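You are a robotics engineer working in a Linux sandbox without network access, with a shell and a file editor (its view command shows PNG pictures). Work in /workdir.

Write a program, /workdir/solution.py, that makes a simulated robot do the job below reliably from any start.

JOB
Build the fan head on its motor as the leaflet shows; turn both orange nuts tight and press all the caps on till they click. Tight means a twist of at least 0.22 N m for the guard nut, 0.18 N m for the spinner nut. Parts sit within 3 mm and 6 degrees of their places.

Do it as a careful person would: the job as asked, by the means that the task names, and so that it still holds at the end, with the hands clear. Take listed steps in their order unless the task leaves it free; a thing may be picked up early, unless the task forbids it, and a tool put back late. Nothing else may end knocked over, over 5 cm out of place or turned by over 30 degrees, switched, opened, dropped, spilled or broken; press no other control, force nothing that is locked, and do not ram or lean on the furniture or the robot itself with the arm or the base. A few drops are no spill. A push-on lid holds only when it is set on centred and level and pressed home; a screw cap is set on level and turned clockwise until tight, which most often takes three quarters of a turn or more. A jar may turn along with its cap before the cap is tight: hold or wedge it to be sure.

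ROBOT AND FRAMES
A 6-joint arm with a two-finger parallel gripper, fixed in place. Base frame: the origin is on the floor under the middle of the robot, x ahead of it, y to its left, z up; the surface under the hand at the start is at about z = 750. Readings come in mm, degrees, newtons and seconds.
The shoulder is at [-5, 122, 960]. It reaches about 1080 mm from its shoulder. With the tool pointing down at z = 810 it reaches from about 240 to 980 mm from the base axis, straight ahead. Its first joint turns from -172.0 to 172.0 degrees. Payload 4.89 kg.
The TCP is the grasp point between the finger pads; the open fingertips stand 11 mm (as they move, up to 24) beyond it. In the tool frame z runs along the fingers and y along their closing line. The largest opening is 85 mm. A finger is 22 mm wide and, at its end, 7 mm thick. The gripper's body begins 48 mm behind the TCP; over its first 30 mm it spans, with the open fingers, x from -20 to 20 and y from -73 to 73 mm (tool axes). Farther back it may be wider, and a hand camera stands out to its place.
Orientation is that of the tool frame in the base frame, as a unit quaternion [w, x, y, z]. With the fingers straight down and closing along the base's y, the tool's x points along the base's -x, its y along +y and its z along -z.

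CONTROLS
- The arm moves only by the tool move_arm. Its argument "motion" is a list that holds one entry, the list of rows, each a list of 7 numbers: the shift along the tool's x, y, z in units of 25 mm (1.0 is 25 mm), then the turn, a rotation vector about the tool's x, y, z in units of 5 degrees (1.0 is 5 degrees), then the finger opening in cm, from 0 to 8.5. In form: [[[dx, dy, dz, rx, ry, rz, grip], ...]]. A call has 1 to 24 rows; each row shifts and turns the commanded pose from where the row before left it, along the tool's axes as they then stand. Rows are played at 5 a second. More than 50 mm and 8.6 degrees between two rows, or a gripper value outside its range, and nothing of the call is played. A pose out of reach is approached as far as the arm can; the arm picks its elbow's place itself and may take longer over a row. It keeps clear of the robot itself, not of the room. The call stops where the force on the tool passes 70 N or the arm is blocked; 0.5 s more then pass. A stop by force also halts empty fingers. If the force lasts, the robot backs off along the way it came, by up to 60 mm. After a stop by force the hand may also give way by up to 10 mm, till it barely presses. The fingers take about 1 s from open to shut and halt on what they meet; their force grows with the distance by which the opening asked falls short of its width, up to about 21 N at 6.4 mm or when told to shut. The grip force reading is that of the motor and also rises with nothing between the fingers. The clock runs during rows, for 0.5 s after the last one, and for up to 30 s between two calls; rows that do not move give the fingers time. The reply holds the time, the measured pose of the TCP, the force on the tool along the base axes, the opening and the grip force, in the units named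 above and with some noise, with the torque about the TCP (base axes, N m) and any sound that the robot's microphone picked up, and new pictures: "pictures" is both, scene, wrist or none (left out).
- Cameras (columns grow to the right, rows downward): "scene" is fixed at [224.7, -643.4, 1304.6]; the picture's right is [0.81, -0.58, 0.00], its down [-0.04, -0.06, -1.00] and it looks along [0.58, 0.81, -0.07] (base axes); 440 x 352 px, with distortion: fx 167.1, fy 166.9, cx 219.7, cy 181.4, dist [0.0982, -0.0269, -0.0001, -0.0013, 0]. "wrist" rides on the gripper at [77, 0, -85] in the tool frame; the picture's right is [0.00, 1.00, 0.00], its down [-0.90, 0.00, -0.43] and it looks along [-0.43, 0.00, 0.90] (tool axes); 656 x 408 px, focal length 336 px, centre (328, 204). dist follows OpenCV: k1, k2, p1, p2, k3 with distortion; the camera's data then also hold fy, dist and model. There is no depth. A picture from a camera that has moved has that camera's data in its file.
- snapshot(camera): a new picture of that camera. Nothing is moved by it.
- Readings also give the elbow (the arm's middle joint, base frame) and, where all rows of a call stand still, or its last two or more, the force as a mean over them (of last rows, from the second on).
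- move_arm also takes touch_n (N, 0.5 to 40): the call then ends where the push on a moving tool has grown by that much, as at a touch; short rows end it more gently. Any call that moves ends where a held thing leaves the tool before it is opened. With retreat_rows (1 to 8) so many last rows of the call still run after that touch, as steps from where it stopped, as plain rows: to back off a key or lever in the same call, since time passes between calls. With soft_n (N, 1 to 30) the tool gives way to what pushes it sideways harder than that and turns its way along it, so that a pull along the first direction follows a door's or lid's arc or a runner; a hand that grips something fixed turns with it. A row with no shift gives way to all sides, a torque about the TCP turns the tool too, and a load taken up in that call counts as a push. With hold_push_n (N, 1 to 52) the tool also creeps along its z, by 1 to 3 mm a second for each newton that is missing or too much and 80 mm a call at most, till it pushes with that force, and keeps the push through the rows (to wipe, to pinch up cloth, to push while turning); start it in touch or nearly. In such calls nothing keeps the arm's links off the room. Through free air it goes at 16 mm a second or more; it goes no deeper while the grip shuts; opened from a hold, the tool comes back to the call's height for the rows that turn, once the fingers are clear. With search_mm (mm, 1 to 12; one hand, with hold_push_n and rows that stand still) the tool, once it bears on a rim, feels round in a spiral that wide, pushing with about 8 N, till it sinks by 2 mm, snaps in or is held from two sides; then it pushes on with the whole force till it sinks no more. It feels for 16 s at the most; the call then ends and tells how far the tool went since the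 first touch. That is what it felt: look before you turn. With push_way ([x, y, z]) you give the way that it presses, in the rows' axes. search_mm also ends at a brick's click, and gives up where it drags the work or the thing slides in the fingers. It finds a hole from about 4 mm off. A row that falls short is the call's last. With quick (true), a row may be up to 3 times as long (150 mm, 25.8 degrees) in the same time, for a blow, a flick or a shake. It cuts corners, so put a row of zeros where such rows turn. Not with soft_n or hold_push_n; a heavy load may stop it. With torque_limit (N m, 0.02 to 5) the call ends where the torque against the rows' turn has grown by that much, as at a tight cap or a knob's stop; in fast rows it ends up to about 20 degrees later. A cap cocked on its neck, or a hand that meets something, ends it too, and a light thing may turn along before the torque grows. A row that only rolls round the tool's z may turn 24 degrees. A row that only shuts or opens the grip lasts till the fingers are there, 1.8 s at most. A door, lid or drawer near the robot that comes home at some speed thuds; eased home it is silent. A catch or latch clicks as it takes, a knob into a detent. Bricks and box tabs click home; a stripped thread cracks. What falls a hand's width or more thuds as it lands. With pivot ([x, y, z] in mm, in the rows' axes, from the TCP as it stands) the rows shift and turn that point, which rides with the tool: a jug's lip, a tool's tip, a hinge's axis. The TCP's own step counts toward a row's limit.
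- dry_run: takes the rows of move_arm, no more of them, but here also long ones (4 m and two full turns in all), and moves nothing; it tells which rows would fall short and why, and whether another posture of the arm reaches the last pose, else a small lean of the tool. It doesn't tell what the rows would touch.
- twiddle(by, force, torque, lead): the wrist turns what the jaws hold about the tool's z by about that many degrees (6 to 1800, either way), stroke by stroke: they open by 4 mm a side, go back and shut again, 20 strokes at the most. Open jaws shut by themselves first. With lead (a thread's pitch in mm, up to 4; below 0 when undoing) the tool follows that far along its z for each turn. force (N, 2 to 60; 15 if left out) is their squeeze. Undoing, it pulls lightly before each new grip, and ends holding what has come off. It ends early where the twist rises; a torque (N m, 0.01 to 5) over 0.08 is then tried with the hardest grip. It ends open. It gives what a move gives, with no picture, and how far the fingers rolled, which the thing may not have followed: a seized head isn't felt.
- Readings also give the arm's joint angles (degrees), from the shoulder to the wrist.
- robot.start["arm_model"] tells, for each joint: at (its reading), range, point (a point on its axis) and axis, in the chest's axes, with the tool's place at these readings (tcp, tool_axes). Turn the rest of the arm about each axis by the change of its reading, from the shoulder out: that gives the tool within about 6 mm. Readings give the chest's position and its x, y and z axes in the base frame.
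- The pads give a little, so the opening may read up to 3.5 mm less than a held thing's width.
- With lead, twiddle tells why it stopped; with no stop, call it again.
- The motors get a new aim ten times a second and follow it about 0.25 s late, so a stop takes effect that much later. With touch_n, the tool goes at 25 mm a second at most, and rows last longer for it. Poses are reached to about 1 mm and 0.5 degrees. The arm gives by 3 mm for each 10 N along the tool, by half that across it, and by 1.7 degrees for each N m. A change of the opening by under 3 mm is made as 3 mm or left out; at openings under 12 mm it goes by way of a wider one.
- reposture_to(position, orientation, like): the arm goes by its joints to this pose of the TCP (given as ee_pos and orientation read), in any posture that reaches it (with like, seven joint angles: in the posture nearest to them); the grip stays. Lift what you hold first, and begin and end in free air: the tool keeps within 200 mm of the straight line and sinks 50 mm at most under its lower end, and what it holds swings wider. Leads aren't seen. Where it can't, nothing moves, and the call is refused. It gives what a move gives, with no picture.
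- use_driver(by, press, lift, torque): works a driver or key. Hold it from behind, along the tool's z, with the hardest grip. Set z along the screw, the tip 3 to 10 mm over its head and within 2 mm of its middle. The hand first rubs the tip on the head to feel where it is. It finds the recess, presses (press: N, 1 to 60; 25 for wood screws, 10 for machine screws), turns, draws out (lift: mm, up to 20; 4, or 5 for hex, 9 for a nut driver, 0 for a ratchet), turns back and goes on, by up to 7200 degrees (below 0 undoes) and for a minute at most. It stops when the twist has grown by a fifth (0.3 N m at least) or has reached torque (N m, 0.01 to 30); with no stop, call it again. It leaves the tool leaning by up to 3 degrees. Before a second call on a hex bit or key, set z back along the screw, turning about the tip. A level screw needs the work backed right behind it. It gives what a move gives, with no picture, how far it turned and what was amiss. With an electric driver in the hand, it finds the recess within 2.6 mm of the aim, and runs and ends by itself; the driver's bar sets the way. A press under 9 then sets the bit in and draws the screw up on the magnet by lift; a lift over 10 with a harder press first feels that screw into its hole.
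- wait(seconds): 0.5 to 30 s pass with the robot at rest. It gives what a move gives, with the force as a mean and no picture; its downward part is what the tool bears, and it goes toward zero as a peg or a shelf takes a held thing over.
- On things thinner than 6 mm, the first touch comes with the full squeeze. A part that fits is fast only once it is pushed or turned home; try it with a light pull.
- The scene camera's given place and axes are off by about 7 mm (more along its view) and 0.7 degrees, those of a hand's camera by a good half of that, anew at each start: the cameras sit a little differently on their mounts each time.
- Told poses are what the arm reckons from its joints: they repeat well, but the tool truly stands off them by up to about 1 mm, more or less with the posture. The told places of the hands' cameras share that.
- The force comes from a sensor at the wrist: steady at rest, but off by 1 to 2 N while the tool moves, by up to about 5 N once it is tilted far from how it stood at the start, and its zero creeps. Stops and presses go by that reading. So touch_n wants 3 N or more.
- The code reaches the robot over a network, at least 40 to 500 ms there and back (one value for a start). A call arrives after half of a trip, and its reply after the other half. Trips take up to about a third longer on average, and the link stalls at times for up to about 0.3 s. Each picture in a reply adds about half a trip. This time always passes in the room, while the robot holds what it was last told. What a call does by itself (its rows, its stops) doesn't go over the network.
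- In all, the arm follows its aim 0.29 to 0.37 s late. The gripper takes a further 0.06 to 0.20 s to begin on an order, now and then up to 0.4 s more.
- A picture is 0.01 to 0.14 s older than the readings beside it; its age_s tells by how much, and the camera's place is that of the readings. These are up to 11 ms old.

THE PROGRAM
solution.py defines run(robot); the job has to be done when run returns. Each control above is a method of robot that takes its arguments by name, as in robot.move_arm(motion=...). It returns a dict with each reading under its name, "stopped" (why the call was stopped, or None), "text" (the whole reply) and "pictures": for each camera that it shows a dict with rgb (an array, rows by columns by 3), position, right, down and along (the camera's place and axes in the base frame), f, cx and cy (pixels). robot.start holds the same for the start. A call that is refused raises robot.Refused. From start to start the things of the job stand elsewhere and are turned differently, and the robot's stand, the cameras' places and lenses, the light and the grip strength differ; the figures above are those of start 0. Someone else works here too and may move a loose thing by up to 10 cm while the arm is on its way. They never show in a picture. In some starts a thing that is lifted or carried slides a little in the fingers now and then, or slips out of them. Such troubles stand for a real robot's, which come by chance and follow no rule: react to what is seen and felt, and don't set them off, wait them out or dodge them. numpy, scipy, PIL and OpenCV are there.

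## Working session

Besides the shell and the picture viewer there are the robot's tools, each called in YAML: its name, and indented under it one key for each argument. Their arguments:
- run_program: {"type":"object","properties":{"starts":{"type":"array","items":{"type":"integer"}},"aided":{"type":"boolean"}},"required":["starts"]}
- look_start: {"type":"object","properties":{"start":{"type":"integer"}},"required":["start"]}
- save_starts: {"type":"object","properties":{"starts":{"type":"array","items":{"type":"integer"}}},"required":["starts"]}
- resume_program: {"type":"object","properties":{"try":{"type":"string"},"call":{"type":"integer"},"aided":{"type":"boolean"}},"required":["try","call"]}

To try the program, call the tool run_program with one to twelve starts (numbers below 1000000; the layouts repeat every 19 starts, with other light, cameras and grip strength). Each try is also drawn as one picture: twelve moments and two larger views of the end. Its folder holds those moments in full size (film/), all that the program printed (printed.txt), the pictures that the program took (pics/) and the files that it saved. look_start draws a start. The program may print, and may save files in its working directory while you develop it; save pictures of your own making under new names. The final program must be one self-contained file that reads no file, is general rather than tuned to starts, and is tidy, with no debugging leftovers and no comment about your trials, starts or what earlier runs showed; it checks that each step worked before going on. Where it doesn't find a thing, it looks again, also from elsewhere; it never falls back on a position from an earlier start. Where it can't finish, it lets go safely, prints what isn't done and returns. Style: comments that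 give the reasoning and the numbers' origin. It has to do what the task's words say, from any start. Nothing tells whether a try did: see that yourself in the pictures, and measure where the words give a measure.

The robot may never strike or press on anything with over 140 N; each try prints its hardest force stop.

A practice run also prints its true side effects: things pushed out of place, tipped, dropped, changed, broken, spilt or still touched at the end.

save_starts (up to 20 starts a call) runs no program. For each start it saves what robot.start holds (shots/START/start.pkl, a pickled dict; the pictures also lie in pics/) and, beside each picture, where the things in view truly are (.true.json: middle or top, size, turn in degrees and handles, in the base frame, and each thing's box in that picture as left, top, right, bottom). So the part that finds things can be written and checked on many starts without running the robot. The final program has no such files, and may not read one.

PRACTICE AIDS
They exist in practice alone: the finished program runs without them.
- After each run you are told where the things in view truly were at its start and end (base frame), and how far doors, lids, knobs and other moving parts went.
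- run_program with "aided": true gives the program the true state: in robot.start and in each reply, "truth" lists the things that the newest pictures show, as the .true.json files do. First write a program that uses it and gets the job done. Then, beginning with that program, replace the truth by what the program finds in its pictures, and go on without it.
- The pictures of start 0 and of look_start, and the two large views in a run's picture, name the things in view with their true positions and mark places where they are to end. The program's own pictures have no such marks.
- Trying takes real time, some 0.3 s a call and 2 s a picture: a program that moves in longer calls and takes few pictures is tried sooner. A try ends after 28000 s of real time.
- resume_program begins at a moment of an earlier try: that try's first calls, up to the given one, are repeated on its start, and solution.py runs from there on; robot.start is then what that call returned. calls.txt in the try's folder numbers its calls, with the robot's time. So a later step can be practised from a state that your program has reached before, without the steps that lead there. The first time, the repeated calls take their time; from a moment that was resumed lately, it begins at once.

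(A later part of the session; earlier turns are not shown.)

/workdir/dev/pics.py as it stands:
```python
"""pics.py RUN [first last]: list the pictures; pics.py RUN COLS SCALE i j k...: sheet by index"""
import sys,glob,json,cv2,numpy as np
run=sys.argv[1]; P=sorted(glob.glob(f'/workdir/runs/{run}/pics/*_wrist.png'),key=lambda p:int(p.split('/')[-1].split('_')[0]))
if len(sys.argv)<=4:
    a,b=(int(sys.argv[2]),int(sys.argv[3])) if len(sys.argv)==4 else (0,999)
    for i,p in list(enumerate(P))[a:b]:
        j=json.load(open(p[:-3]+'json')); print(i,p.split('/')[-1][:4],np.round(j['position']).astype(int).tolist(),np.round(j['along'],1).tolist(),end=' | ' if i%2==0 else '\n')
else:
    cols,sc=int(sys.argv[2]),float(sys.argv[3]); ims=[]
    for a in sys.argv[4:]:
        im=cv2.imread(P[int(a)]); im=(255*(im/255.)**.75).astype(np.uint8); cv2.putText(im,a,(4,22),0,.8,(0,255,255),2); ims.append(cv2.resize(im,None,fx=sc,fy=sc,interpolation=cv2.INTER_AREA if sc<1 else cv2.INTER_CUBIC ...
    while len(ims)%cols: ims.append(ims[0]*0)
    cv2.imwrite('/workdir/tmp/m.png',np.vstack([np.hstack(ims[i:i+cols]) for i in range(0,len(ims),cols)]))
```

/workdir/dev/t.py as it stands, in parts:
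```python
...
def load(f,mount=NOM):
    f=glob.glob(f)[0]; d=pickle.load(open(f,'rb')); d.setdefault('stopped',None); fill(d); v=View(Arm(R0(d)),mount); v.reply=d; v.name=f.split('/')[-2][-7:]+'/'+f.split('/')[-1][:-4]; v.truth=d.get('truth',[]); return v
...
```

```bash
cd /workdir && head -5 runs/030_start309/calls.txt | cut -c1-250; for s in 300 301 302 303 304 305 306 307 308 309 310 311; do echo "== $s $(ls runs/030_start$s/pics/*_wrist.png | wc -l) pics"; grep -i -E "left|thud|slip|crack" runs/030_start$s/calls.txt | cut -c1-200 | head; done; python dev/pics.py 030_start309
```

```text
1 2.2 s move_arm
2 5.3 s move_arm
3 8.2 s move_arm
4 12.4 s move_arm
5 14.6 s move_arm
== 300 96 pics
== 301 109 pics
== 302 114 pics
== 303 125 pics
== 304 94 pics
== 305 94 pics
== 306 103 pics
== 307 101 pics
== 308 97 pics
== 309 169 pics
== 310 100 pics
== 311 103 pics
0 000_ [483, 36, 1117] [0.4, 0.0, -0.9] | 1 001_ [582, 38, 1186] [0.4, 0.0, -0.9]
2 002_ [494, 295, 1186] [0.4, 0.2, -0.9] | 3 004_ [646, 459, 1134] [0.3, 0.3, -0.9]
4 005_ [817, 515, 1027] [-0.4, 0.1, -0.9] | 5 007_ [722, 462, 1026] [0.1, 0.4, -0.9]
6 008_ [669, 556, 1026] [0.4, -0.1, -0.9] | 7 009_ [764, 610, 1026] [-0.1, -0.4, -0.9]
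8 016_ [794, 122, 1138] [0.3, 0.3, -0.9] | 9 018_ [638, 279, 1139] [0.3, 0.3, -0.9]
10 019_ [483, 435, 1138] [0.3, 0.3, -0.9] | 11 020_ [326, 590, 1138] [0.3, 0.3, -0.9]
12 022_ [689, 364, 1070] [0.4, -0.1, -0.9] | 13 024_ [720, 480, 924] [0.4, -0.1, -0.9]
14 029_ [736, 354, 893] [0.4, -0.2, -0.9] | 15 036_ [832, 332, 1052] [0.6, 0.2, -0.8]
16 038_ [801, 452, 899] [0.6, 0.1, -0.8] | 17 045_ [990, 416, 1097] [0.1, -0.1, -1.0]
18 047_ [934, 505, 939] [-0.1, -0.1, -1.0] | 19 048_ [794, 123, 1140] [0.3, 0.3, -0.9]
20 049_ [638, 279, 1139] [0.3, 0.3, -0.9] | 21 051_ [484, 435, 1138] [0.3, 0.3, -0.9]
22 052_ [327, 589, 1138] [0.3, 0.3, -0.9] | 23 053_ [719, 555, 1040] [0.6, 0.4, -0.7]
24 055_ [790, 462, 898] [0.5, 0.4, -0.8] | 25 061_ [446, 516, 869] [0.3, 0.6, -0.8]
26 068_ [382, 711, 1073] [0.1, 0.4, -0.9] | 27 069_ [392, 706, 949] [0.1, 0.4, -0.9]
28 075_ [607, 557, 1045] [0.3, 0.3, -0.9] | 29 081_ [610, 558, 1048] [0.3, 0.3, -0.9]
30 082_ [600, 564, 1073] [0.3, 0.3, -0.9] | 31 083_ [796, 676, 1094] [0.0, -0.1, -1.0]
32 085_ [715, 749, 938] [-0.1, -0.2, -1.0] | 33 091_ [739, 599, 1000] [0.0, -0.3, -1.0]
34 095_ [738, 602, 1030] [0.0, -0.3, -1.0] | 35 096_ [481, 603, 1073] [0.3, -0.3, -0.9]
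36 097_ [552, 702, 908] [0.4, -0.4, -0.8] | 37 103_ [690, 616, 978] [0.3, -0.5, -0.8]
38 148_ [791, 478, 1026] [-0.3, 0.3, -0.9] | 39 149_ [601, 443, 1074] [0.3, 0.3, -0.9]
40 150_ [517, 529, 930] [0.3, 0.3, -0.9] | 41 155_ [673, 496, 1029] [0.4, 0.2, -0.9]
42 159_ [673, 497, 1038] [0.4, 0.2, -0.9] | 43 160_ [526, 463, 1074] [0.3, 0.3, -0.9]
44 161_ [442, 548, 922] [0.3, 0.3, -0.9] | 45 167_ [670, 499, 1034] [0.4, 0.2, -0.9]
46 171_ [671, 500, 1046] [0.4, 0.2, -0.9] | 47 172_ [494, 460, 1073] [0.3, 0.3, -0.9]
48 173_ [559, 357, 954] [0.2, 0.2, -1.0] | 49 180_ [752, 460, 1004] [-0.1, 0.6, -0.8]
50 187_ [748, 478, 1056] [-0.1, 0.4, -0.9] | 51 188_ [593, 359, 1073] [0.3, 0.3, -0.9]
52 189_ [658, 255, 954] [0.2, 0.2, -1.0] | 53 195_ [671, 502, 1006] [0.5, 0.3, -0.8]
54 206_ [685, 506, 1054] [0.4, 0.2, -0.9] | 55 207_ [444, 508, 1074] [0.3, 0.3, -0.9]
56 208_ [511, 403, 955] [0.2, 0.2, -1.0] | 57 215_ [675, 586, 997] [0.5, -0.4, -0.8]
58 224_ [696, 571, 1058] [0.3, -0.3, -0.9] | 59 225_ [545, 411, 1073] [0.3, 0.3, -0.9]
60 227_ [608, 307, 954] [0.2, 0.2, -1.0] | 61 234_ [806, 534, 1013] [-0.5, 0.0, -0.9]
62 241_ [796, 533, 1057] [-0.4, 0.0, -0.9] | 63 242_ [566, 387, 1072] [0.3, 0.3, -0.9]
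64 243_ [457, 455, 954] [0.2, 0.2, -0.9] | 65 249_ [760, 598, 1013] [-0.2, -0.5, -0.9]
66 259_ [752, 589, 1058] [-0.1, -0.4, -0.9] | 67 260_ [777, 291, 1074] [-0.2, 0.4, -0.9]
68 261_ [890, 337, 913] [-0.3, 0.5, -0.8] | 69 265_ [806, 465, 1016] [-0.4, 0.4, -0.8]
70 270_ [808, 465, 1044] [-0.4, 0.4, -0.8] | 71 271_ [738, 188, 1073] [-0.2, 0.4, -0.9]
72 272_ [841, 248, 925] [-0.2, 0.4, -0.9] | 73 277_ [794, 479, 1032] [-0.3, 0.3, -0.9]
74 322_ [760, 460, 1069] [-0.1, 0.4, -0.9] | 75 323_ [710, 578, 1125] [0.2, -0.3, -0.9]
76 324_ [759, 485, 1123] [-0.2, 0.4, -0.9] | 77 325_ [810, 301, 1080] [0.3, 0.4, -0.9]
78 326_ [906, 222, 936] [0.3, 0.6, -0.8] | 79 331_ [737, 434, 1064] [0.0, 0.7, -0.8]
80 336_ [735, 435, 1076] [0.0, 0.6, -0.8] | 81 337_ [616, 460, 1085] [0.0, 0.4, -0.9]
82 339_ [732, 303, 1109] [0.4, 0.1, -0.9] | 83 340_ [736, 180, 896] [0.7, 0.2, -0.7]
84 346_ [923, 236, 1113] [-0.2, 0.4, -0.9] | 85 347_ [687, 320, 1110] [0.4, 0.1, -0.9]
86 348_ [836, 514, 1116] [0.1, -0.3, -0.9] | 87 349_ [650, 358, 1111] [-0.1, -0.4, -0.9]
88 350_ [774, 357, 888] [-0.2, -0.7, -0.6] | 89 356_ [738, 565, 986] [0.8, -0.0, -0.6]
90 362_ [747, 546, 1033] [0.7, 0.2, -0.7] | 91 363_ [410, 439, 1111] [0.4, 0.2, -0.9]
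92 364_ [391, 566, 951] [0.0, 0.0, -1.0] | 93 369_ [675, 665, 1073] [0.0, 0.0, -1.0]
94 371_ [788, 545, 1114] [-0.2, 0.3, -0.9] | 95 372_ [544, 542, 1112] [0.3, 0.3, -0.9]
96 374_ [606, 769, 1118] [0.3, -0.2, -0.9] | 97 375_ [788, 544, 1113] [-0.2, 0.3, -0.9]
98 376_ [544, 543, 1111] [0.3, 0.3, -0.9] | 99 377_ [607, 768, 1119] [0.3, -0.2, -0.9]
100 378_ [387, 466, 1110] [0.3, 0.3, -0.9] | 101 379_ [327, 574, 942] [0.1, 0.1, -1.0]
102 385_ [792, 679, 1047] [-0.1, -0.1, -1.0] | 103 394_ [782, 688, 1078] [0.0, -0.2, -1.0]
104 395_ [754, 355, 1110] [-0.3, -0.3, -0.9] | 105 396_ [742, 188, 949] [0.4, 0.3, -0.9]
106 402_ [754, 518, 1010] [0.4, -0.4, -0.8] | 107 409_ [760, 506, 1060] [0.3, -0.3, -0.9]
108 410_ [451, 359, 1110] [0.3, 0.3, -0.9] | 109 411_ [447, 512, 946] [-0.3, -0.2, -0.9]
110 413_ [332, 429, 867] [0.6, 0.4, -0.7] | 111 418_ [432, 498, 894] [0.2, 0.4, -0.9]
112 423_ [604, 590, 1110] [-0.2, -0.4, -0.9] | 113 425_ [447, 534, 949] [0.2, 0.5, -0.9]
114 431_ [604, 674, 1025] [0.3, -0.3, -0.9] | 115 436_ [592, 688, 1009] [0.4, -0.4, -0.8]
116 442_ [590, 688, 1010] [0.4, -0.4, -0.8] | 117 447_ [584, 695, 998] [0.5, -0.5, -0.7]
118 453_ [356, 637, 869] [0.6, -0.3, -0.7] | 119 458_ [325, 516, 1110] [0.4, -0.2, -0.9]
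120 460_ [382, 622, 927] [0.4, -0.2, -0.9] | 121 465_ [604, 674, 1027] [0.3, -0.3, -0.9]
122 470_ [605, 674, 1026] [0.3, -0.3, -0.9] | 123 475_ [602, 677, 1023] [0.3, -0.3, -0.9]
124 481_ [592, 688, 1007] [0.4, -0.4, -0.8] | 125 487_ [365, 632, 880] [0.5, -0.3, -0.8]
126 492_ [327, 516, 1111] [0.4, -0.2, -0.9] | 127 493_ [382, 623, 926] [0.4, -0.2, -0.9]
128 494_ [348, 647, 874] [0.6, -0.4, -0.7] | 129 499_ [418, 646, 894] [0.2, -0.4, -0.9]
130 504_ [311, 592, 1111] [0.2, -0.4, -0.9] | 131 506_ [472, 545, 947] [-0.2, 0.4, -0.9]
132 508_ [528, 482, 874] [-0.4, 0.6, -0.7] | 133 515_ [551, 681, 959] [0.7, -0.5, -0.5]
134 521_ [593, 657, 1060] [0.4, -0.2, -0.9] | 135 522_ [769, 173, 1112] [0.4, 0.1, -0.9]
136 523_ [751, 292, 924] [0.4, 0.1, -0.9] | 137 529_ [708, 248, 808] [0.8, 0.5, -0.3]
138 535_ [695, 380, 1111] [0.4, 0.2, -0.9] | 139 536_ [760, 277, 924] [0.4, 0.2, -0.9]
140 542_ [685, 348, 1025] [0.1, 0.4, -0.9] | 141 547_ [689, 361, 1034] [0.1, 0.3, -0.9]
142 553_ [688, 359, 1032] [0.1, 0.3, -0.9] | 143 558_ [688, 359, 1031] [0.1, 0.3, -0.9]
144 564_ [777, 241, 900] [0.2, 0.3, -0.9] | 145 570_ [671, 299, 1111] [0.2, 0.4, -0.9]
146 571_ [772, 233, 926] [0.2, 0.4, -0.9] | 147 572_ [741, 202, 873] [0.4, 0.6, -0.7]
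148 578_ [875, 240, 893] [-0.4, 0.3, -0.9] | 149 583_ [809, 139, 1110] [-0.4, 0.3, -0.9]
150 584_ [799, 292, 952] [0.3, -0.2, -0.9] | 151 586_ [711, 356, 874] [0.6, -0.4, -0.7]
152 592_ [705, 296, 936] [0.0, 0.9, -0.3] | 153 598_ [705, 348, 1073] [0.0, 0.4, -0.9]
154 599_ [788, 545, 1113] [-0.2, 0.3, -0.9] | 155 600_ [544, 543, 1111] [0.3, 0.3, -0.9]
156 601_ [604, 770, 1119] [0.3, -0.2, -0.9] | 157 602_ [329, 591, 1138] [0.3, 0.3, -0.9]
158 604_ [484, 435, 1138] [0.3, 0.3, -0.9] | 159 605_ [638, 278, 1138] [0.3, 0.3, -0.9]
160 606_ [793, 122, 1137] [0.3, 0.3, -0.9] | 161 607_ [567, 507, 1111] [0.4, 0.1, -0.9]
162 608_ [522, 618, 919] [0.5, 0.1, -0.9] | 163 612_ [542, 486, 1018] [0.5, 0.1, -0.9]
164 619_ [552, 488, 1060] [0.4, 0.1, -0.9] | 165 620_ [775, 62, 1109] [0.4, -0.1, -0.9]
166 621_ [808, 179, 927] [0.4, -0.1, -0.9] | 167 626_ [663, 517, 1068] [0.4, 0.1, -0.9]
168 632_ [660, 515, 1103] [0.5, 0.1, -0.9] | 
```

View /workdir/runs/030_start309/film.png

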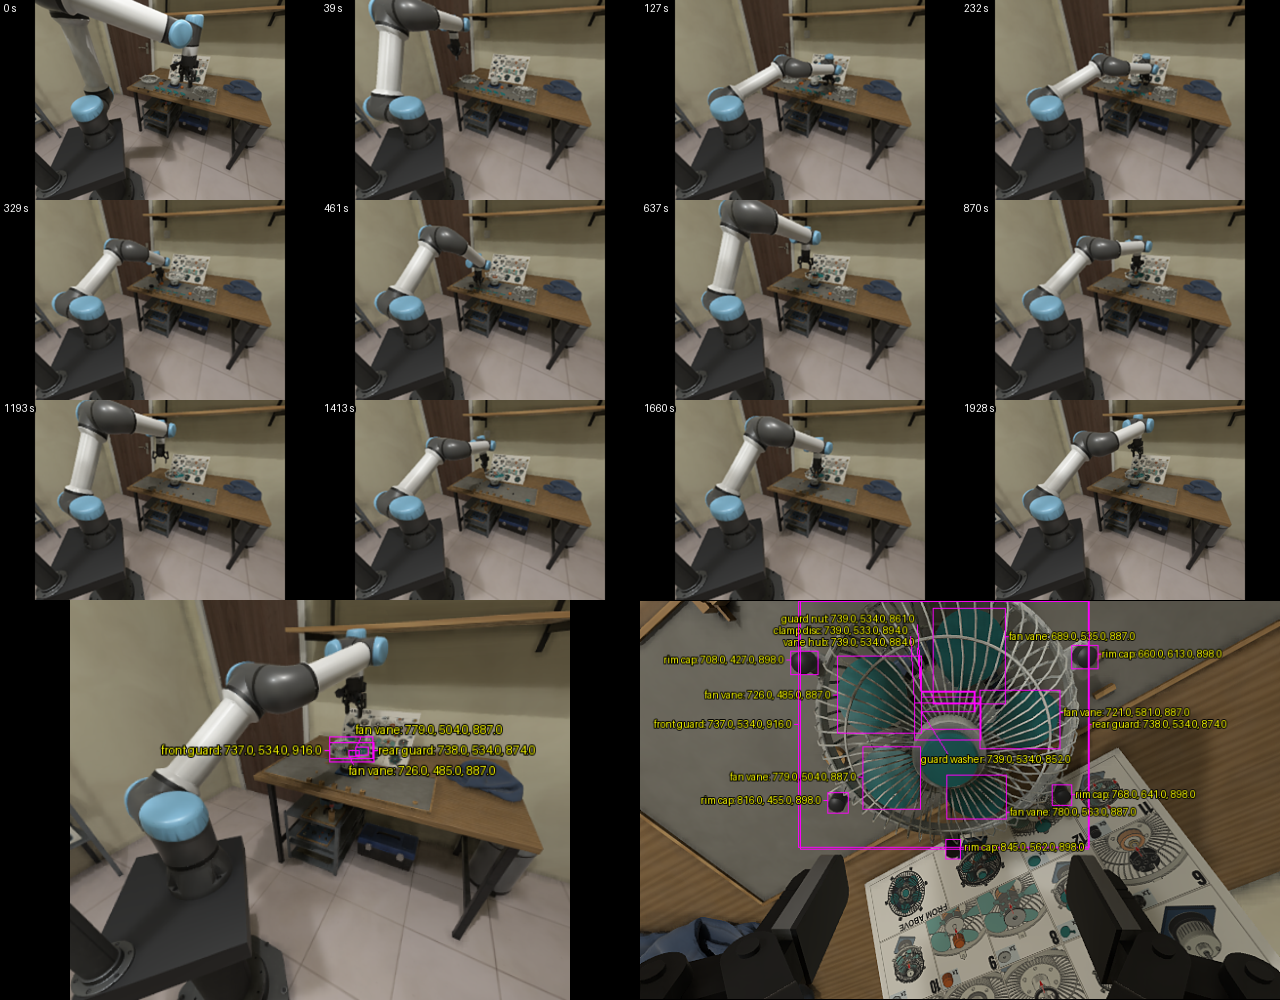

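```bash
cd /workdir && python dev/pics.py 030_start309 4 0.55 92 93 94 95 96 100 109 110 111 113 114 115 116 117 118 120 121 124 127 128 129 131 133 134
```

```text
(no output)
```

View /workdir/tmp/m.png

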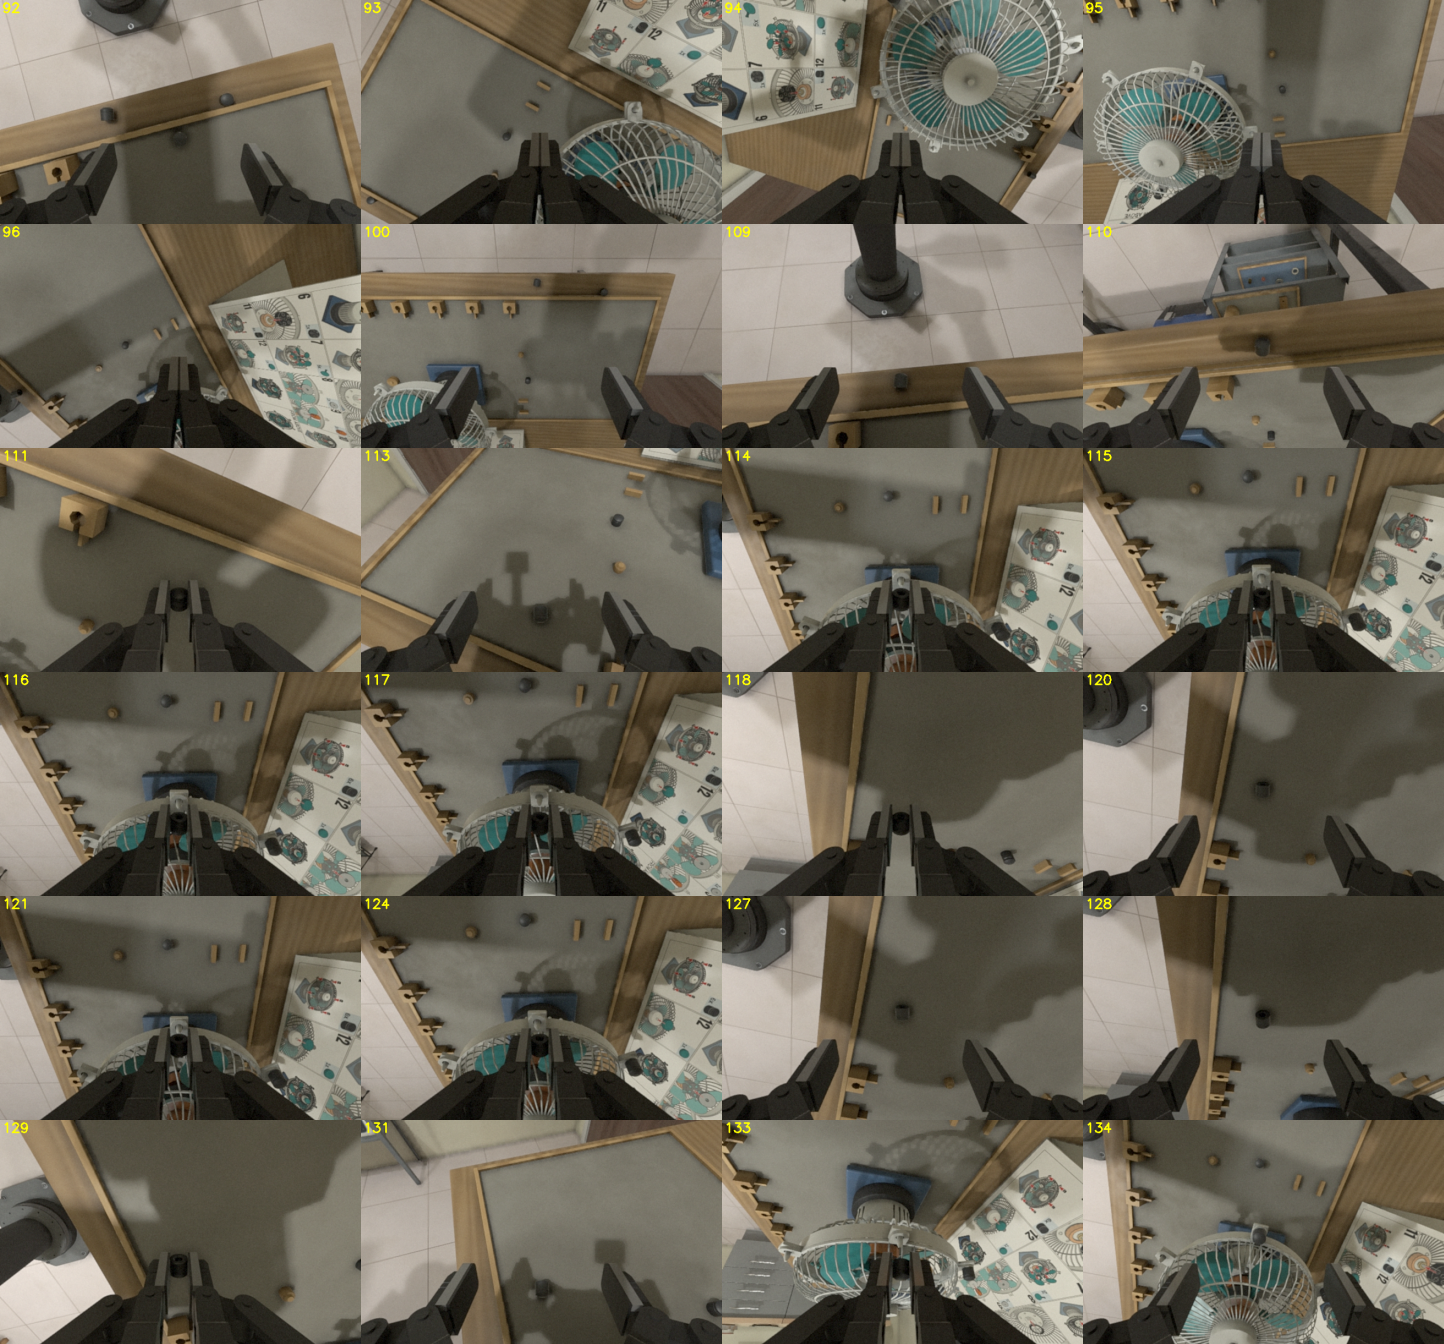

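```bash
cd /workdir && grep -n "^def \|^class \|    def " solution.py | tail -60; python dev/pics.py 030_start303 60 130
```

```text
1004:    def family(frame, yaws, pitches, offsets, tips=kind.tips, usual=0, extra=0.0):
1035:def alike(kind, goal):
1040:def placings(kind, held, goals, obstacles):
1050:def with_risk(crowded):
1055:def best_plan(thing, goals, obstacles, now, failed=(), limit=np.inf):
1085:def spare_goals(thing, turns, tray, obstacles):
1098:def handier_goals(thing, tray, obstacles, now):
1116:class Bench:
1119:    def __init__(self, arm):
1126:    def part(self, kind):
1129:    def obstacles(self, but=None):
1133:    def clear_height(self):
1137:    def way_to(self, pose, step=48.0):
1144:    def low_way_to(self, pose, load, step):
1160:    def view_after(self, *legs, **options):
1164:    def look_from(self, pose, opening=WIDE):
1174:    def side_view(self, place, like):
1181:    def find_motor(self):
1196:    def measure_motor(self):
1221:    def survey(self, variant=0):
1229:    def look_for_fallen(self, variant=0):
1240:    def follow_fan(self, views):
1252:    def look_again(self, kind, times):
1261:    def inspect(self, thing, hand):
1278:    def which_way_round(self, cap, above):
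1294:    def measure_rear_guard(self):
1302:    def follow_hub(self, view, socket):
1315:    def seat(self, kind):
1321:    def goals(self, kind):
1331:    def check_seat(self, kind, goal):
1348:def in_place(thing, goal):
1361:class Job:
1362:    def __init__(self, robot):
1368:    def cheapest(self, things, goals):
1375:    def choose(self, things, goals, limit):
1390:    def take(self, kind, goals):
1414:    def grasp(self, plan):
1444:    def check_hold(self, view):
1451:        def attempt(pitch, yaw):
1460:    def carry(self, rise):
1470:    def is_home(self):
1476:    def lower(self, plunge):
1485:    def lower_vane(self, view):
1500:    def search(self):
1505:    def release(self):
1511:    def put_on(self):
1523:    def put_down(self):
1533:    def put_aside(self):
1542:    def unless_lost(self, action):
1562:    def press(self, top, force):
1575:    def click(self, top, clicks):
1582:    def tighten(self, kind):
1608:    def wring(self, idle, wanted):
1616:    def make_fast(self, kind, goal, left_at, clicks):
1624:    def install(self, kind):
1648:    def build(self):
1656:    def prepare(self):
1670:    def left_to_do(self):
1673:    def stand_clear(self):
1680:def run(robot):
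60 233_ [591, 419, 1074] [-0.4, 0.2, -0.9] | 61 235_ [639, 483, 942] [-0.1, 0.4, -0.9]
62 241_ [737, 447, 1074] [-0.4, 0.3, -0.9] | 63 242_ [479, 451, 1075] [0.4, 0.2, -0.9]
64 243_ [571, 692, 1074] [0.1, -0.4, -0.9] | 65 244_ [592, 418, 1076] [-0.4, 0.2, -0.9]
66 245_ [643, 484, 942] [-0.1, 0.4, -0.9] | 67 251_ [858, 457, 1026] [-0.4, 0.0, -0.9]
68 257_ [864, 456, 1059] [-0.4, 0.1, -0.9] | 69 258_ [466, 489, 1074] [0.3, 0.3, -0.9]
70 259_ [548, 405, 967] [0.1, 0.1, -1.0] | 71 266_ [826, 500, 1033] [-0.1, -0.2, -1.0]
72 275_ [824, 518, 1059] [-0.1, -0.4, -0.9] | 73 276_ [853, 51, 1132] [0.4, 0.3, -0.9]
74 278_ [707, 210, 1140] [0.3, 0.3, -0.9] | 75 279_ [552, 366, 1140] [0.3, 0.3, -0.9]
76 280_ [398, 522, 1140] [0.3, 0.3, -0.9] | 77 281_ [796, 274, 1076] [0.0, 0.4, -0.9]
78 282_ [915, 253, 906] [-0.0, 0.7, -0.8] | 79 286_ [834, 370, 1010] [-0.2, 0.6, -0.8]
80 290_ [833, 368, 1037] [-0.2, 0.6, -0.8] | 81 292_ [742, 219, 1074] [-0.0, 0.4, -0.9]
82 293_ [861, 210, 918] [0.0, 0.5, -0.9] | 83 298_ [830, 381, 1027] [-0.1, 0.5, -0.9]
84 358_ [878, 437, 1072] [-0.4, 0.2, -0.9] | 85 359_ [781, 507, 1126] [0.3, -0.3, -0.9]
86 360_ [819, 409, 1122] [-0.1, 0.5, -0.9] | 87 361_ [876, 296, 1047] [0.7, 0.3, -0.6]
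88 362_ [928, 183, 918] [0.7, 0.4, -0.6] | 89 370_ [751, 365, 1051] [0.4, 0.7, -0.6]
90 375_ [749, 366, 1058] [0.4, 0.7, -0.6] | 91 376_ [665, 459, 1086] [0.2, 0.4, -0.9]
92 377_ [780, 202, 1111] [0.4, 0.2, -0.9] | 93 378_ [810, 81, 888] [0.7, 0.4, -0.6]
94 384_ [821, 438, 986] [0.7, 0.4, -0.6] | 95 388_ [819, 436, 1023] [0.7, 0.4, -0.6]
96 389_ [466, 427, 1112] [0.3, 0.3, -0.9] | 97 390_ [416, 545, 953] [0.0, 0.0, -1.0]
98 396_ [848, 600, 1049] [-0.0, -0.0, -1.0] | 99 405_ [828, 624, 1077] [0.1, -0.2, -1.0]
100 406_ [823, 243, 1111] [-0.2, -0.4, -0.9] | 101 407_ [936, 198, 906] [-0.3, -0.6, -0.8]
102 412_ [804, 433, 1005] [0.6, -0.3, -0.8] | 103 421_ [810, 415, 1054] [0.5, -0.2, -0.9]
104 422_ [456, 389, 1110] [0.3, 0.3, -0.9] | 105 423_ [368, 470, 919] [0.3, 0.3, -0.9]
106 429_ [735, 467, 1111] [-0.4, 0.2, -0.9] | 107 430_ [478, 464, 1112] [0.3, 0.3, -0.9]
108 431_ [564, 708, 1111] [0.1, -0.4, -0.9] | 109 432_ [471, 603, 1111] [0.1, -0.4, -0.9]
110 433_ [586, 640, 929] [0.1, -0.4, -0.9] | 111 439_ [673, 603, 1027] [0.3, -0.3, -0.9]
112 446_ [674, 601, 1062] [0.3, -0.3, -0.9] | 113 447_ [536, 312, 1111] [0.3, 0.3, -0.9]
114 448_ [446, 393, 920] [0.3, 0.3, -0.9] | 115 453_ [755, 276, 1027] [0.1, 0.4, -0.9]
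116 460_ [756, 279, 1062] [0.1, 0.4, -0.9] | 117 461_ [684, 107, 1112] [0.3, -0.3, -0.9]
118 462_ [764, 196, 920] [0.3, -0.3, -0.9] | 119 468_ [619, 416, 1027] [0.4, 0.1, -0.9]
120 474_ [623, 416, 1062] [0.4, 0.1, -0.9] | 121 475_ [840, -8, 1109] [0.4, -0.1, -0.9]
122 476_ [868, 112, 921] [0.5, -0.1, -0.9] | 123 482_ [725, 442, 1064] [0.5, 0.1, -0.9]
124 488_ [725, 439, 1099] [0.5, 0.2, -0.9] | 
```

```bash
cd /workdir && sed -n 1221,1260p solution.py && cat > tmp/slips.py <<'E'
import glob,json,cv2,numpy as np
ref=cv2.imread(sorted(glob.glob('/workdir/runs/030_start309/pics/*_wrist.png'),key=lambda p:int(p.split('/')[-1].split('_')[0]))[93],0).astype(np.float32)
box=(slice(238,400),slice(270,386))
def g(im):
    im=cv2.GaussianBlur(im,(0,0),1.2); x=cv2.Sobel(np.log(im+8),cv2.CV_32F,1,0)[box]; x=np.clip(x,-.5,.5); return (x-x.mean())/x.std()
R=g(ref); ims=[]
for s in range(300,312):
    P=sorted(glob.glob(f'/workdir/runs/030_start{s}/pics/*_wrist.png'),key=lambda p:int(p.split('/')[-1].split('_')[0]))
    sc=[float((g(cv2.resize(cv2.imread(p,0),(656,408)).astype(np.float32))*R).mean()) for p in P]
    hit=[(i,round(v,2)) for i,v in enumerate(sc) if v>.35]
    print(s,hit)
    last=-5
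    for i,v in hit:
        if i>last+1:
            for k in (i-1,i):
                im=cv2.resize(cv2.imread(P[k]),(656,408)); im=(255*(im/255.)**.75).astype(np.uint8); cv2.putText(im,f'{s}:{k}',(4,30),0,1,(0,255,255),2); ims.append(cv2.resize(im,None,fx=.55,fy=.55,interpolation=cv2.INTER_AREA))
        last=i
while len(ims)%4: ims.append(ims[0]*0)
cv2.imwrite('/workdir/tmp/slips.png',np.vstack([np.hstack(ims[i:i+4]) for i in range(0,len(ims),4)]))
E=[]
for s in range(300,312):
    im=cv2.imread(f'/workdir/runs/030_start{s}/film.png')[600:,640:].copy(); cv2.putText(im,str(s),(4,30),0,1,(0,255,255),2); E.append(cv2.resize(im,(576,360),interpolation=cv2.INTER_AREA))
cv2.imwrite('/workdir/tmp/ends.png',np.vstack([np.hstack(E[i:i+3]) for i in range(0,12,3)]))
E
python tmp/slips.py
```

```text
    def survey(self, variant=0):
        """Finds all loose parts from four places along the tray; each variant looks from elsewhere."""
        y, yaw, shift = [(-175, 90, 0), (-60, 0, -90), (-140, 90, 55), (-60, 180, 90)][variant % 4]
        poses = [self.tray @ Pose((x + shift, y, 295), hand_turn(yaw)) for x in (-330, -110, 110, 330)]
        if apart(poses[-1].p, self.arm.pose.p) < apart(poses[0].p, self.arm.pose.p):
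            poses.reverse()
        self.loose = find_parts([self.look_from(pose, SHUT) for pose in poses], self.tray, self.built, self.mistaken)

    def look_for_fallen(self, variant=0):
        """Looks from three sides at where a part was last lost."""
        kind, place = self.lost
        yaws = wrist(Pose(place, FINGERS_DOWN))[2] + (0, 45, -45)[variant % 3] + np.array([110, 0, -110])
        # The fan is nearer to the camera than the tray is; from further back the fingers would hide it.
        back = 80 * (apart(place, self.tray.p) > REAR_GUARD.radius or variant % 3 == 1)
        poses = [Pose(place - back * heading(yaw), hand_turn(yaw)).at_height(self.clear_height()) for yaw in yaws]
        views = [self.look_from(pose, SHUT) for pose in poses]
        self.follow_fan(views)
        self.loose += find_fallen(kind, place, views, self.tray, self.built + self.loose, self.mistaken)

    def follow_fan(self, views):
        """The motor stands loose on the tray. If these views show the fan elsewhere, it is taken as it stands now."""
        top = [thing for thing in self.built if thing.kind in (MOTOR, *GUARDS)][-1]
        places = scan(top.kind, views, top.pose, (-110, -110), (110, 110), np.array)
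        seen = likeliest(recognise(top.kind, views, place) for place in places[:2])
        seen = seen and fit_askew(seen, views)
        if seen and seen.quality > SEEN and apart(seen.pose.p, top.pose.p) > 6:
            turned = turn(wrap(seen.pose.yaw - top.pose.yaw, top.kind.period) * UP)
            shift = Pose(seen.pose.p * FLAT, turned) @ Pose(-top.pose.p * FLAT)
            for thing in self.built:
                thing.pose = shift @ thing.pose

    def look_again(self, kind, times):
        """Looks for a missing part, each time from elsewhere."""
        if self.lost[0] is not kind:
            self.survey(times)
        elif times % 2:
            self.survey(times // 2)
        else:
            self.look_for_fallen(times // 2)

300 []
301 []
302 []
303 []
304 []
305 []
306 [(10, 0.36)]
307 []
308 []
309 [(8, 0.66), (9, 0.67), (10, 0.56), (11, 0.59), (19, 0.64), (20, 0.69), (21, 0.56), (22, 0.6), (84, 0.74), (85, 0.7), (86, 0.75), (93, 1.0), (94, 0.73), (95, 0.62), (96, 0.66), (97, 0.71), (98, 0.64), (99, 0.66), (154, 0.72), (155, 0.6), (156, 0.65), (157, 0.7), (158, 0.62), (159, 0.62), (160, 0.7)]
310 []
311 []
```

View /workdir/tmp/slips.png

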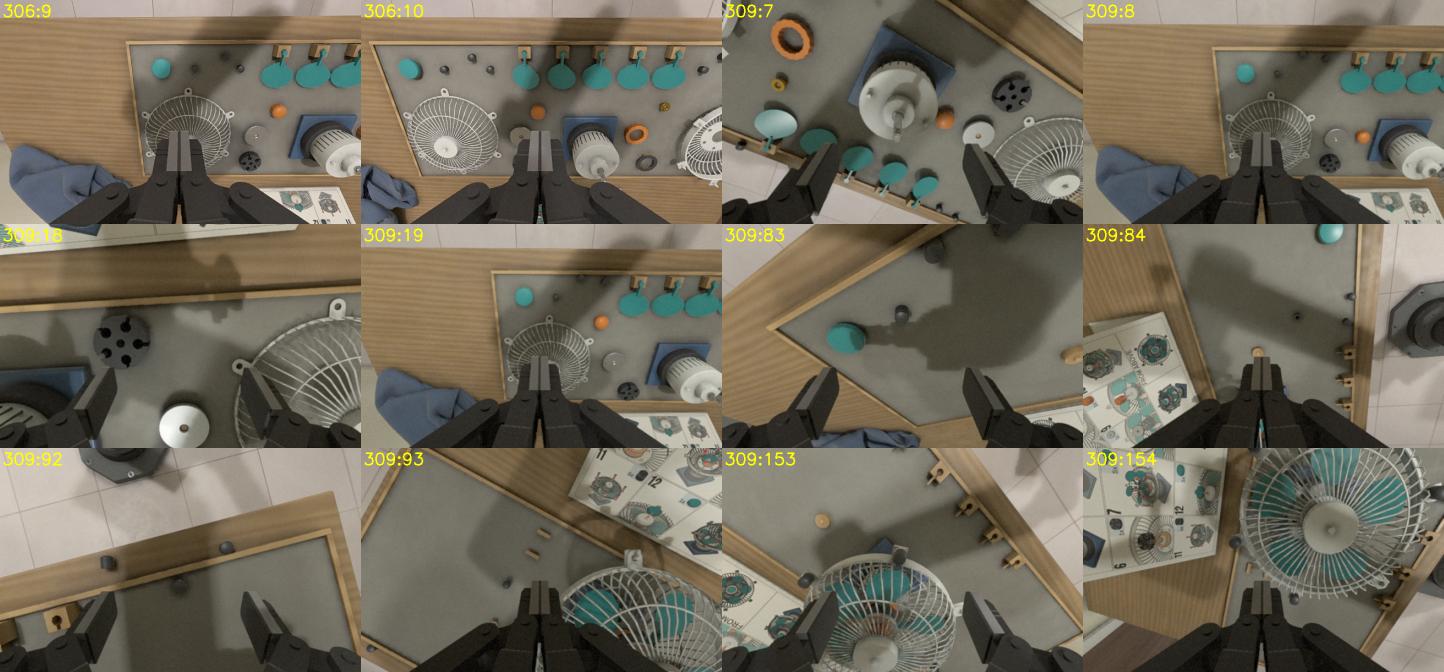

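View /workdir/tmp/ends.png

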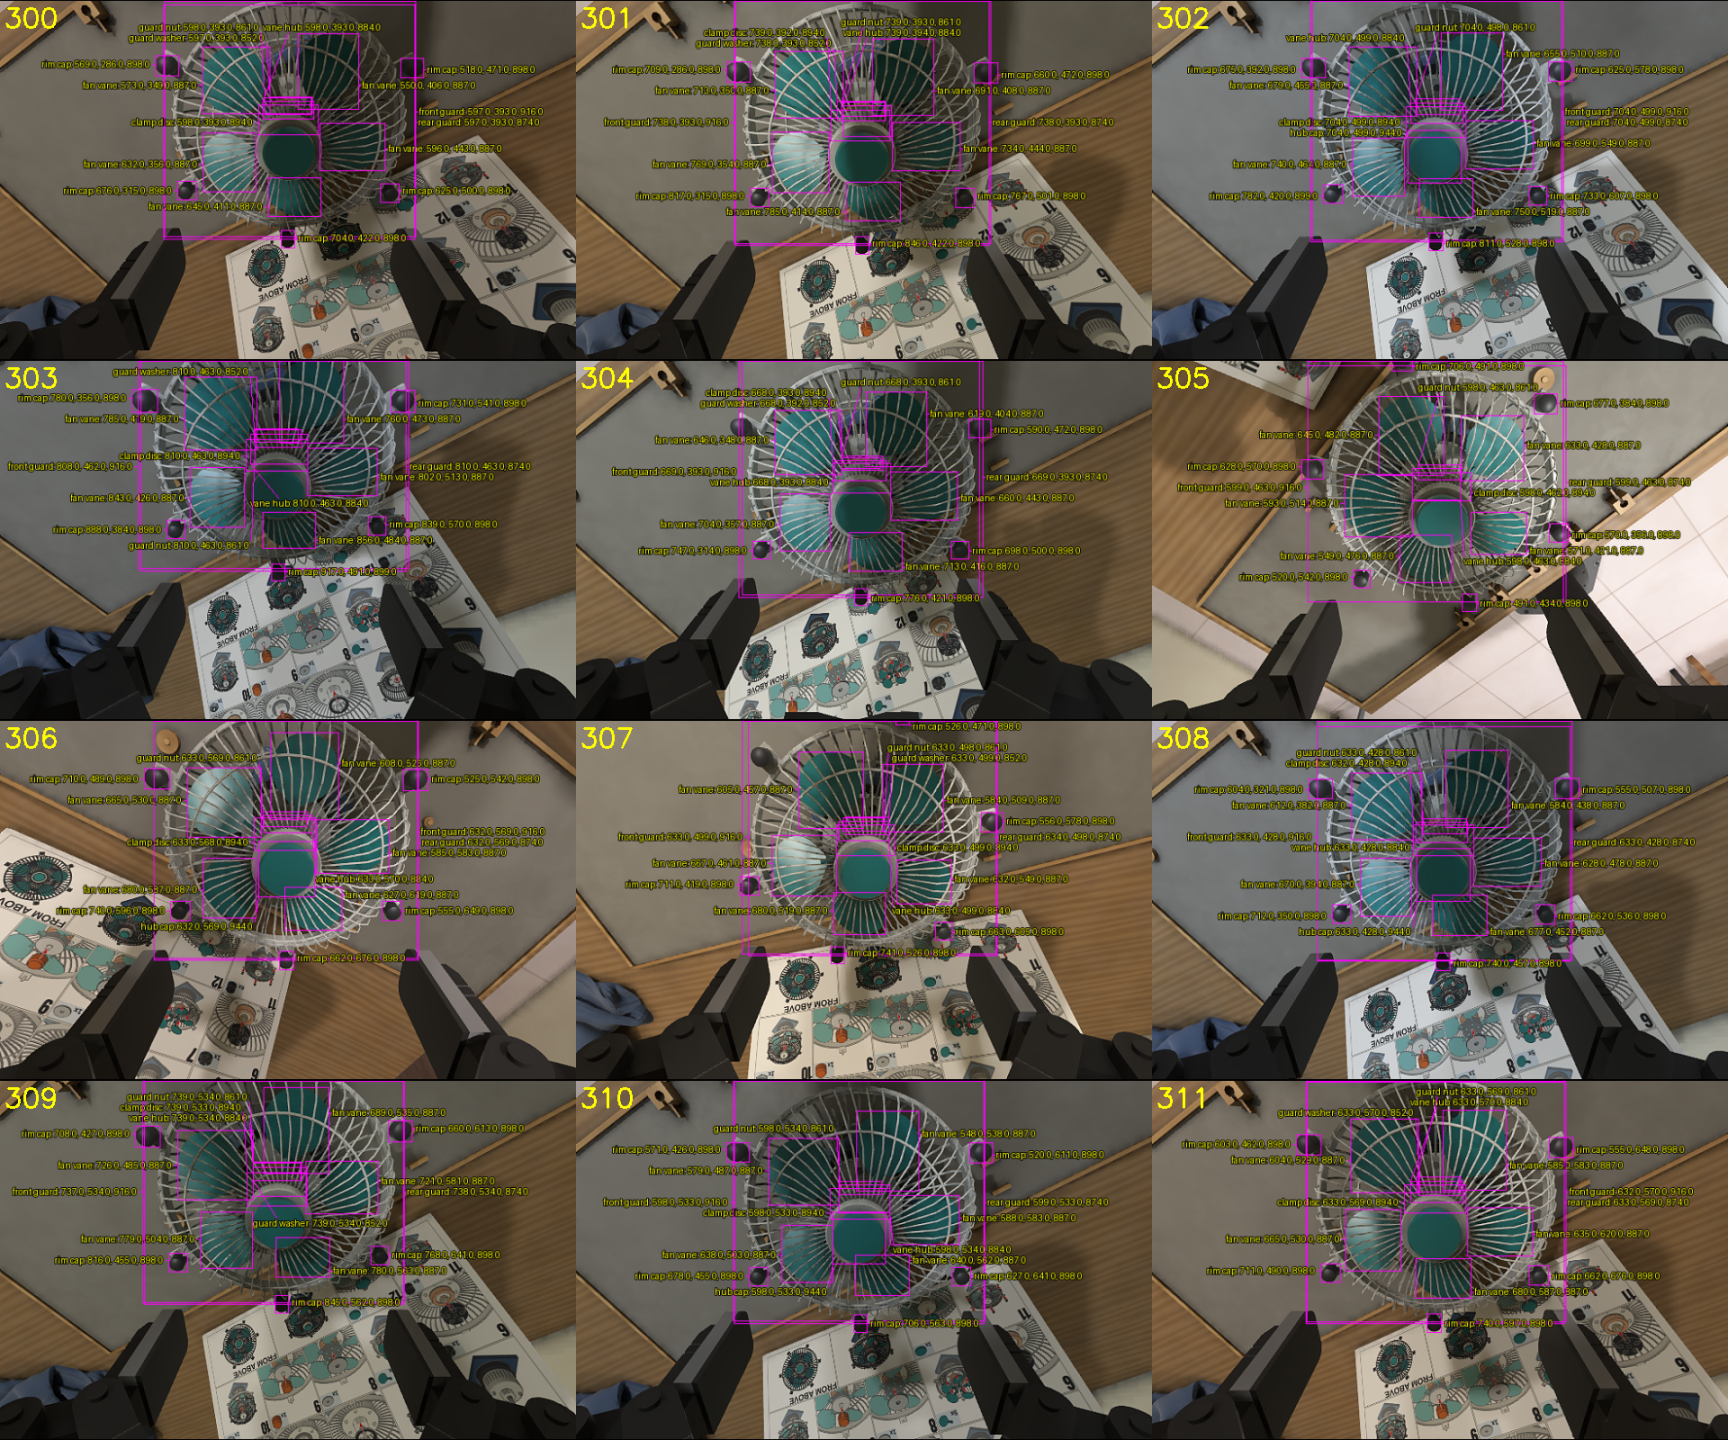

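```bash
cd /workdir && sed -n 1414,1468p solution.py && sed -n 1542,1561p solution.py && cat > tmp/slips2.py <<'E'
import glob,json,cv2,numpy as np
ims=[]
for s in range(300,312):
    P=sorted(glob.glob(f'/workdir/runs/030_start{s}/pics/*_wrist.png'),key=lambda p:int(p.split('/')[-1].split('_')[0]))
    J=[json.load(open(p[:-3]+'json')) for p in P]
    y=np.array([np.degrees(np.arctan2(j['right'][1],j['right'][0])) for j in J]); z=np.array([j['position'][2] for j in J])
    d=(np.diff(y)+180)%360-180
    hit=[i for i in range(len(d)-1) if abs(abs(d[i])-110)<5 and abs(d[i+1]-d[i])<6 and np.ptp(z[i:i+3])<15]
    print(s,hit)
    for i in hit:
        for k in (i-2,i-1,i,i+1):
            im=cv2.resize(cv2.imread(P[k]),(656,408)); im=(255*(im/255.)**.75).astype(np.uint8); cv2.putText(im,f'{s}:{k}',(4,30),0,1,(0,255,255),2); ims.append(cv2.resize(im,None,fx=.5,fy=.5,interpolation=cv2.INTER_AREA))
cv2.imwrite('/workdir/tmp/slips.png',np.vstack([np.hstack(ims[i:i+4]) for i in range(0,len(ims),4)]))
E
python tmp/slips2.py
```

```text
    def grasp(self, plan):
        """Feels its way down and shuts the fingers; tells whether they hold the part."""
        arm, kind, hand = self.arm, plan.thing.kind, plan.hand_at(plan.thing.pose)
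        above = hand + LOOK_RISE * UP
        way = self.bench.way_to(above)[:-1]
        arm.asked = plan.opening
        if way:
            arm.follow(*way, (above, 48))
        if arm.feel((hand + 14 * UP, 5)) < 3:
            arm.feel((hand + 10 * UP, 4), (hand, 3), slack=0.5)
        if arm.stopped:
            arm.follow((arm.pose + 0.7 * UP, 3))
        if arm.pose.p[2] < hand.p[2] + 2.5:
            arm.follow(SHUT)
            if abs(arm.opening - kind.width) < 3:
                # Across the pads the fingers centre the part, wherever the hand came to stand.
                across, plan.held = plan.held.p[1], arm.pose.inverse() @ plan.thing.pose
                plan.held.p[1] = across
                self.bench.loose.remove(plan.thing)
                self.plan = plan
                return True
        gone = arm.opening < 1.5
        arm.follow(plan.opening, (above, 20))
        self.failed.append(hand)
        # Nothing between the fingers, or three vain grips in one place: the part may well be elsewhere.
        if gone or sum(apart(other.p, hand.p) < 30 for other in self.failed) % 3 == 0:
            self.bench.mistaken.append(plan.thing)
            self.bench.survey()
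        return False

    def check_hold(self, view):
        """Measures how the part sits in the fingers, as it may have slid."""
        plan, kind = self.plan, self.plan.thing.kind
        # It can slide along the pads and swing between them; a guard also sags under its own weight.
        pads, camera = Pose((0, 0, fingertip(kind.width) - 4)), self.bench.mount.inverse()
        leeway = (3, 0.5, 3, 5 if kind in (*GUARDS, VANE) else 1, 8, 4 if kind.period else 0)

        def attempt(pitch, yaw):
            start = Pose(R=turn(pitch * EY)) @ pads.inverse() @ plan.held.turned(yaw)
            step, quality = adjust(kind.shape, [view], lambda step, _: camera @ pads.nudged(step) @ start, leeway)
            held = pads.nudged(step) @ start
            return quality - 0.006 * norm(turn_of(held.R.T @ plan.held.R)), held

        starts = [(0, 0), (-10, 0), (10, 0)] + [(0, yaw) for yaw in (-15, -10, -5, 5, 10, 15) if kind.period]
        _, plan.held = max((attempt(*start) for start in starts), key=lambda result: result[0])

    def carry(self, rise):
        """Brings the held part over its goal, gently enough for the grip, and takes a picture there."""
        plan, bench, now = self.plan, self.bench, self.arm.pose
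        over, lift = plan.hand_at(plan.goal) + rise * UP, (now + 16 * UP, 8)
        if norm(over.p - now.p) < rise + 15:
            return bench.view_after((now.at_height(over.p[2]), 10), (over, 10), swing=5)
        if plan.thing.kind in GUARDS:
            return bench.view_after(lift, *bench.way_to(over, 18), swing=5)
        return bench.view_after(lift, *bench.low_way_to(over, Thing(plan.thing.kind, plan.held), 30), swing=18)
    def unless_lost(self, action):
        """Does something with the held part. If the part slips out meanwhile, looks where it fell and gives None.

        One that has fallen right into its place counts as put on, and its pose is given.
        """
        plan, bench, kind = self.plan, self.bench, self.plan.thing.kind
        try:
            return action()
        except Trouble:
            self.arm.follow(SHUT)
            if self.arm.opening > 1.5:
                raise
        place = self.arm.pose(plan.held.p)
        self.plan, bench.lost = None, (kind, place)
        if not plan.aside and apart(place, plan.goal.p) < 10:
            seen, placed = bench.check_seat(kind, plan.goal)
            if placed:
                return seen.pose
        return bench.look_for_fallen()

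300 []
301 []
302 [85, 103]
303 [37, 57, 62, 106]
304 []
305 []
306 []
307 []
308 []
309 [84, 94, 97, 154]
310 []
311 []
```

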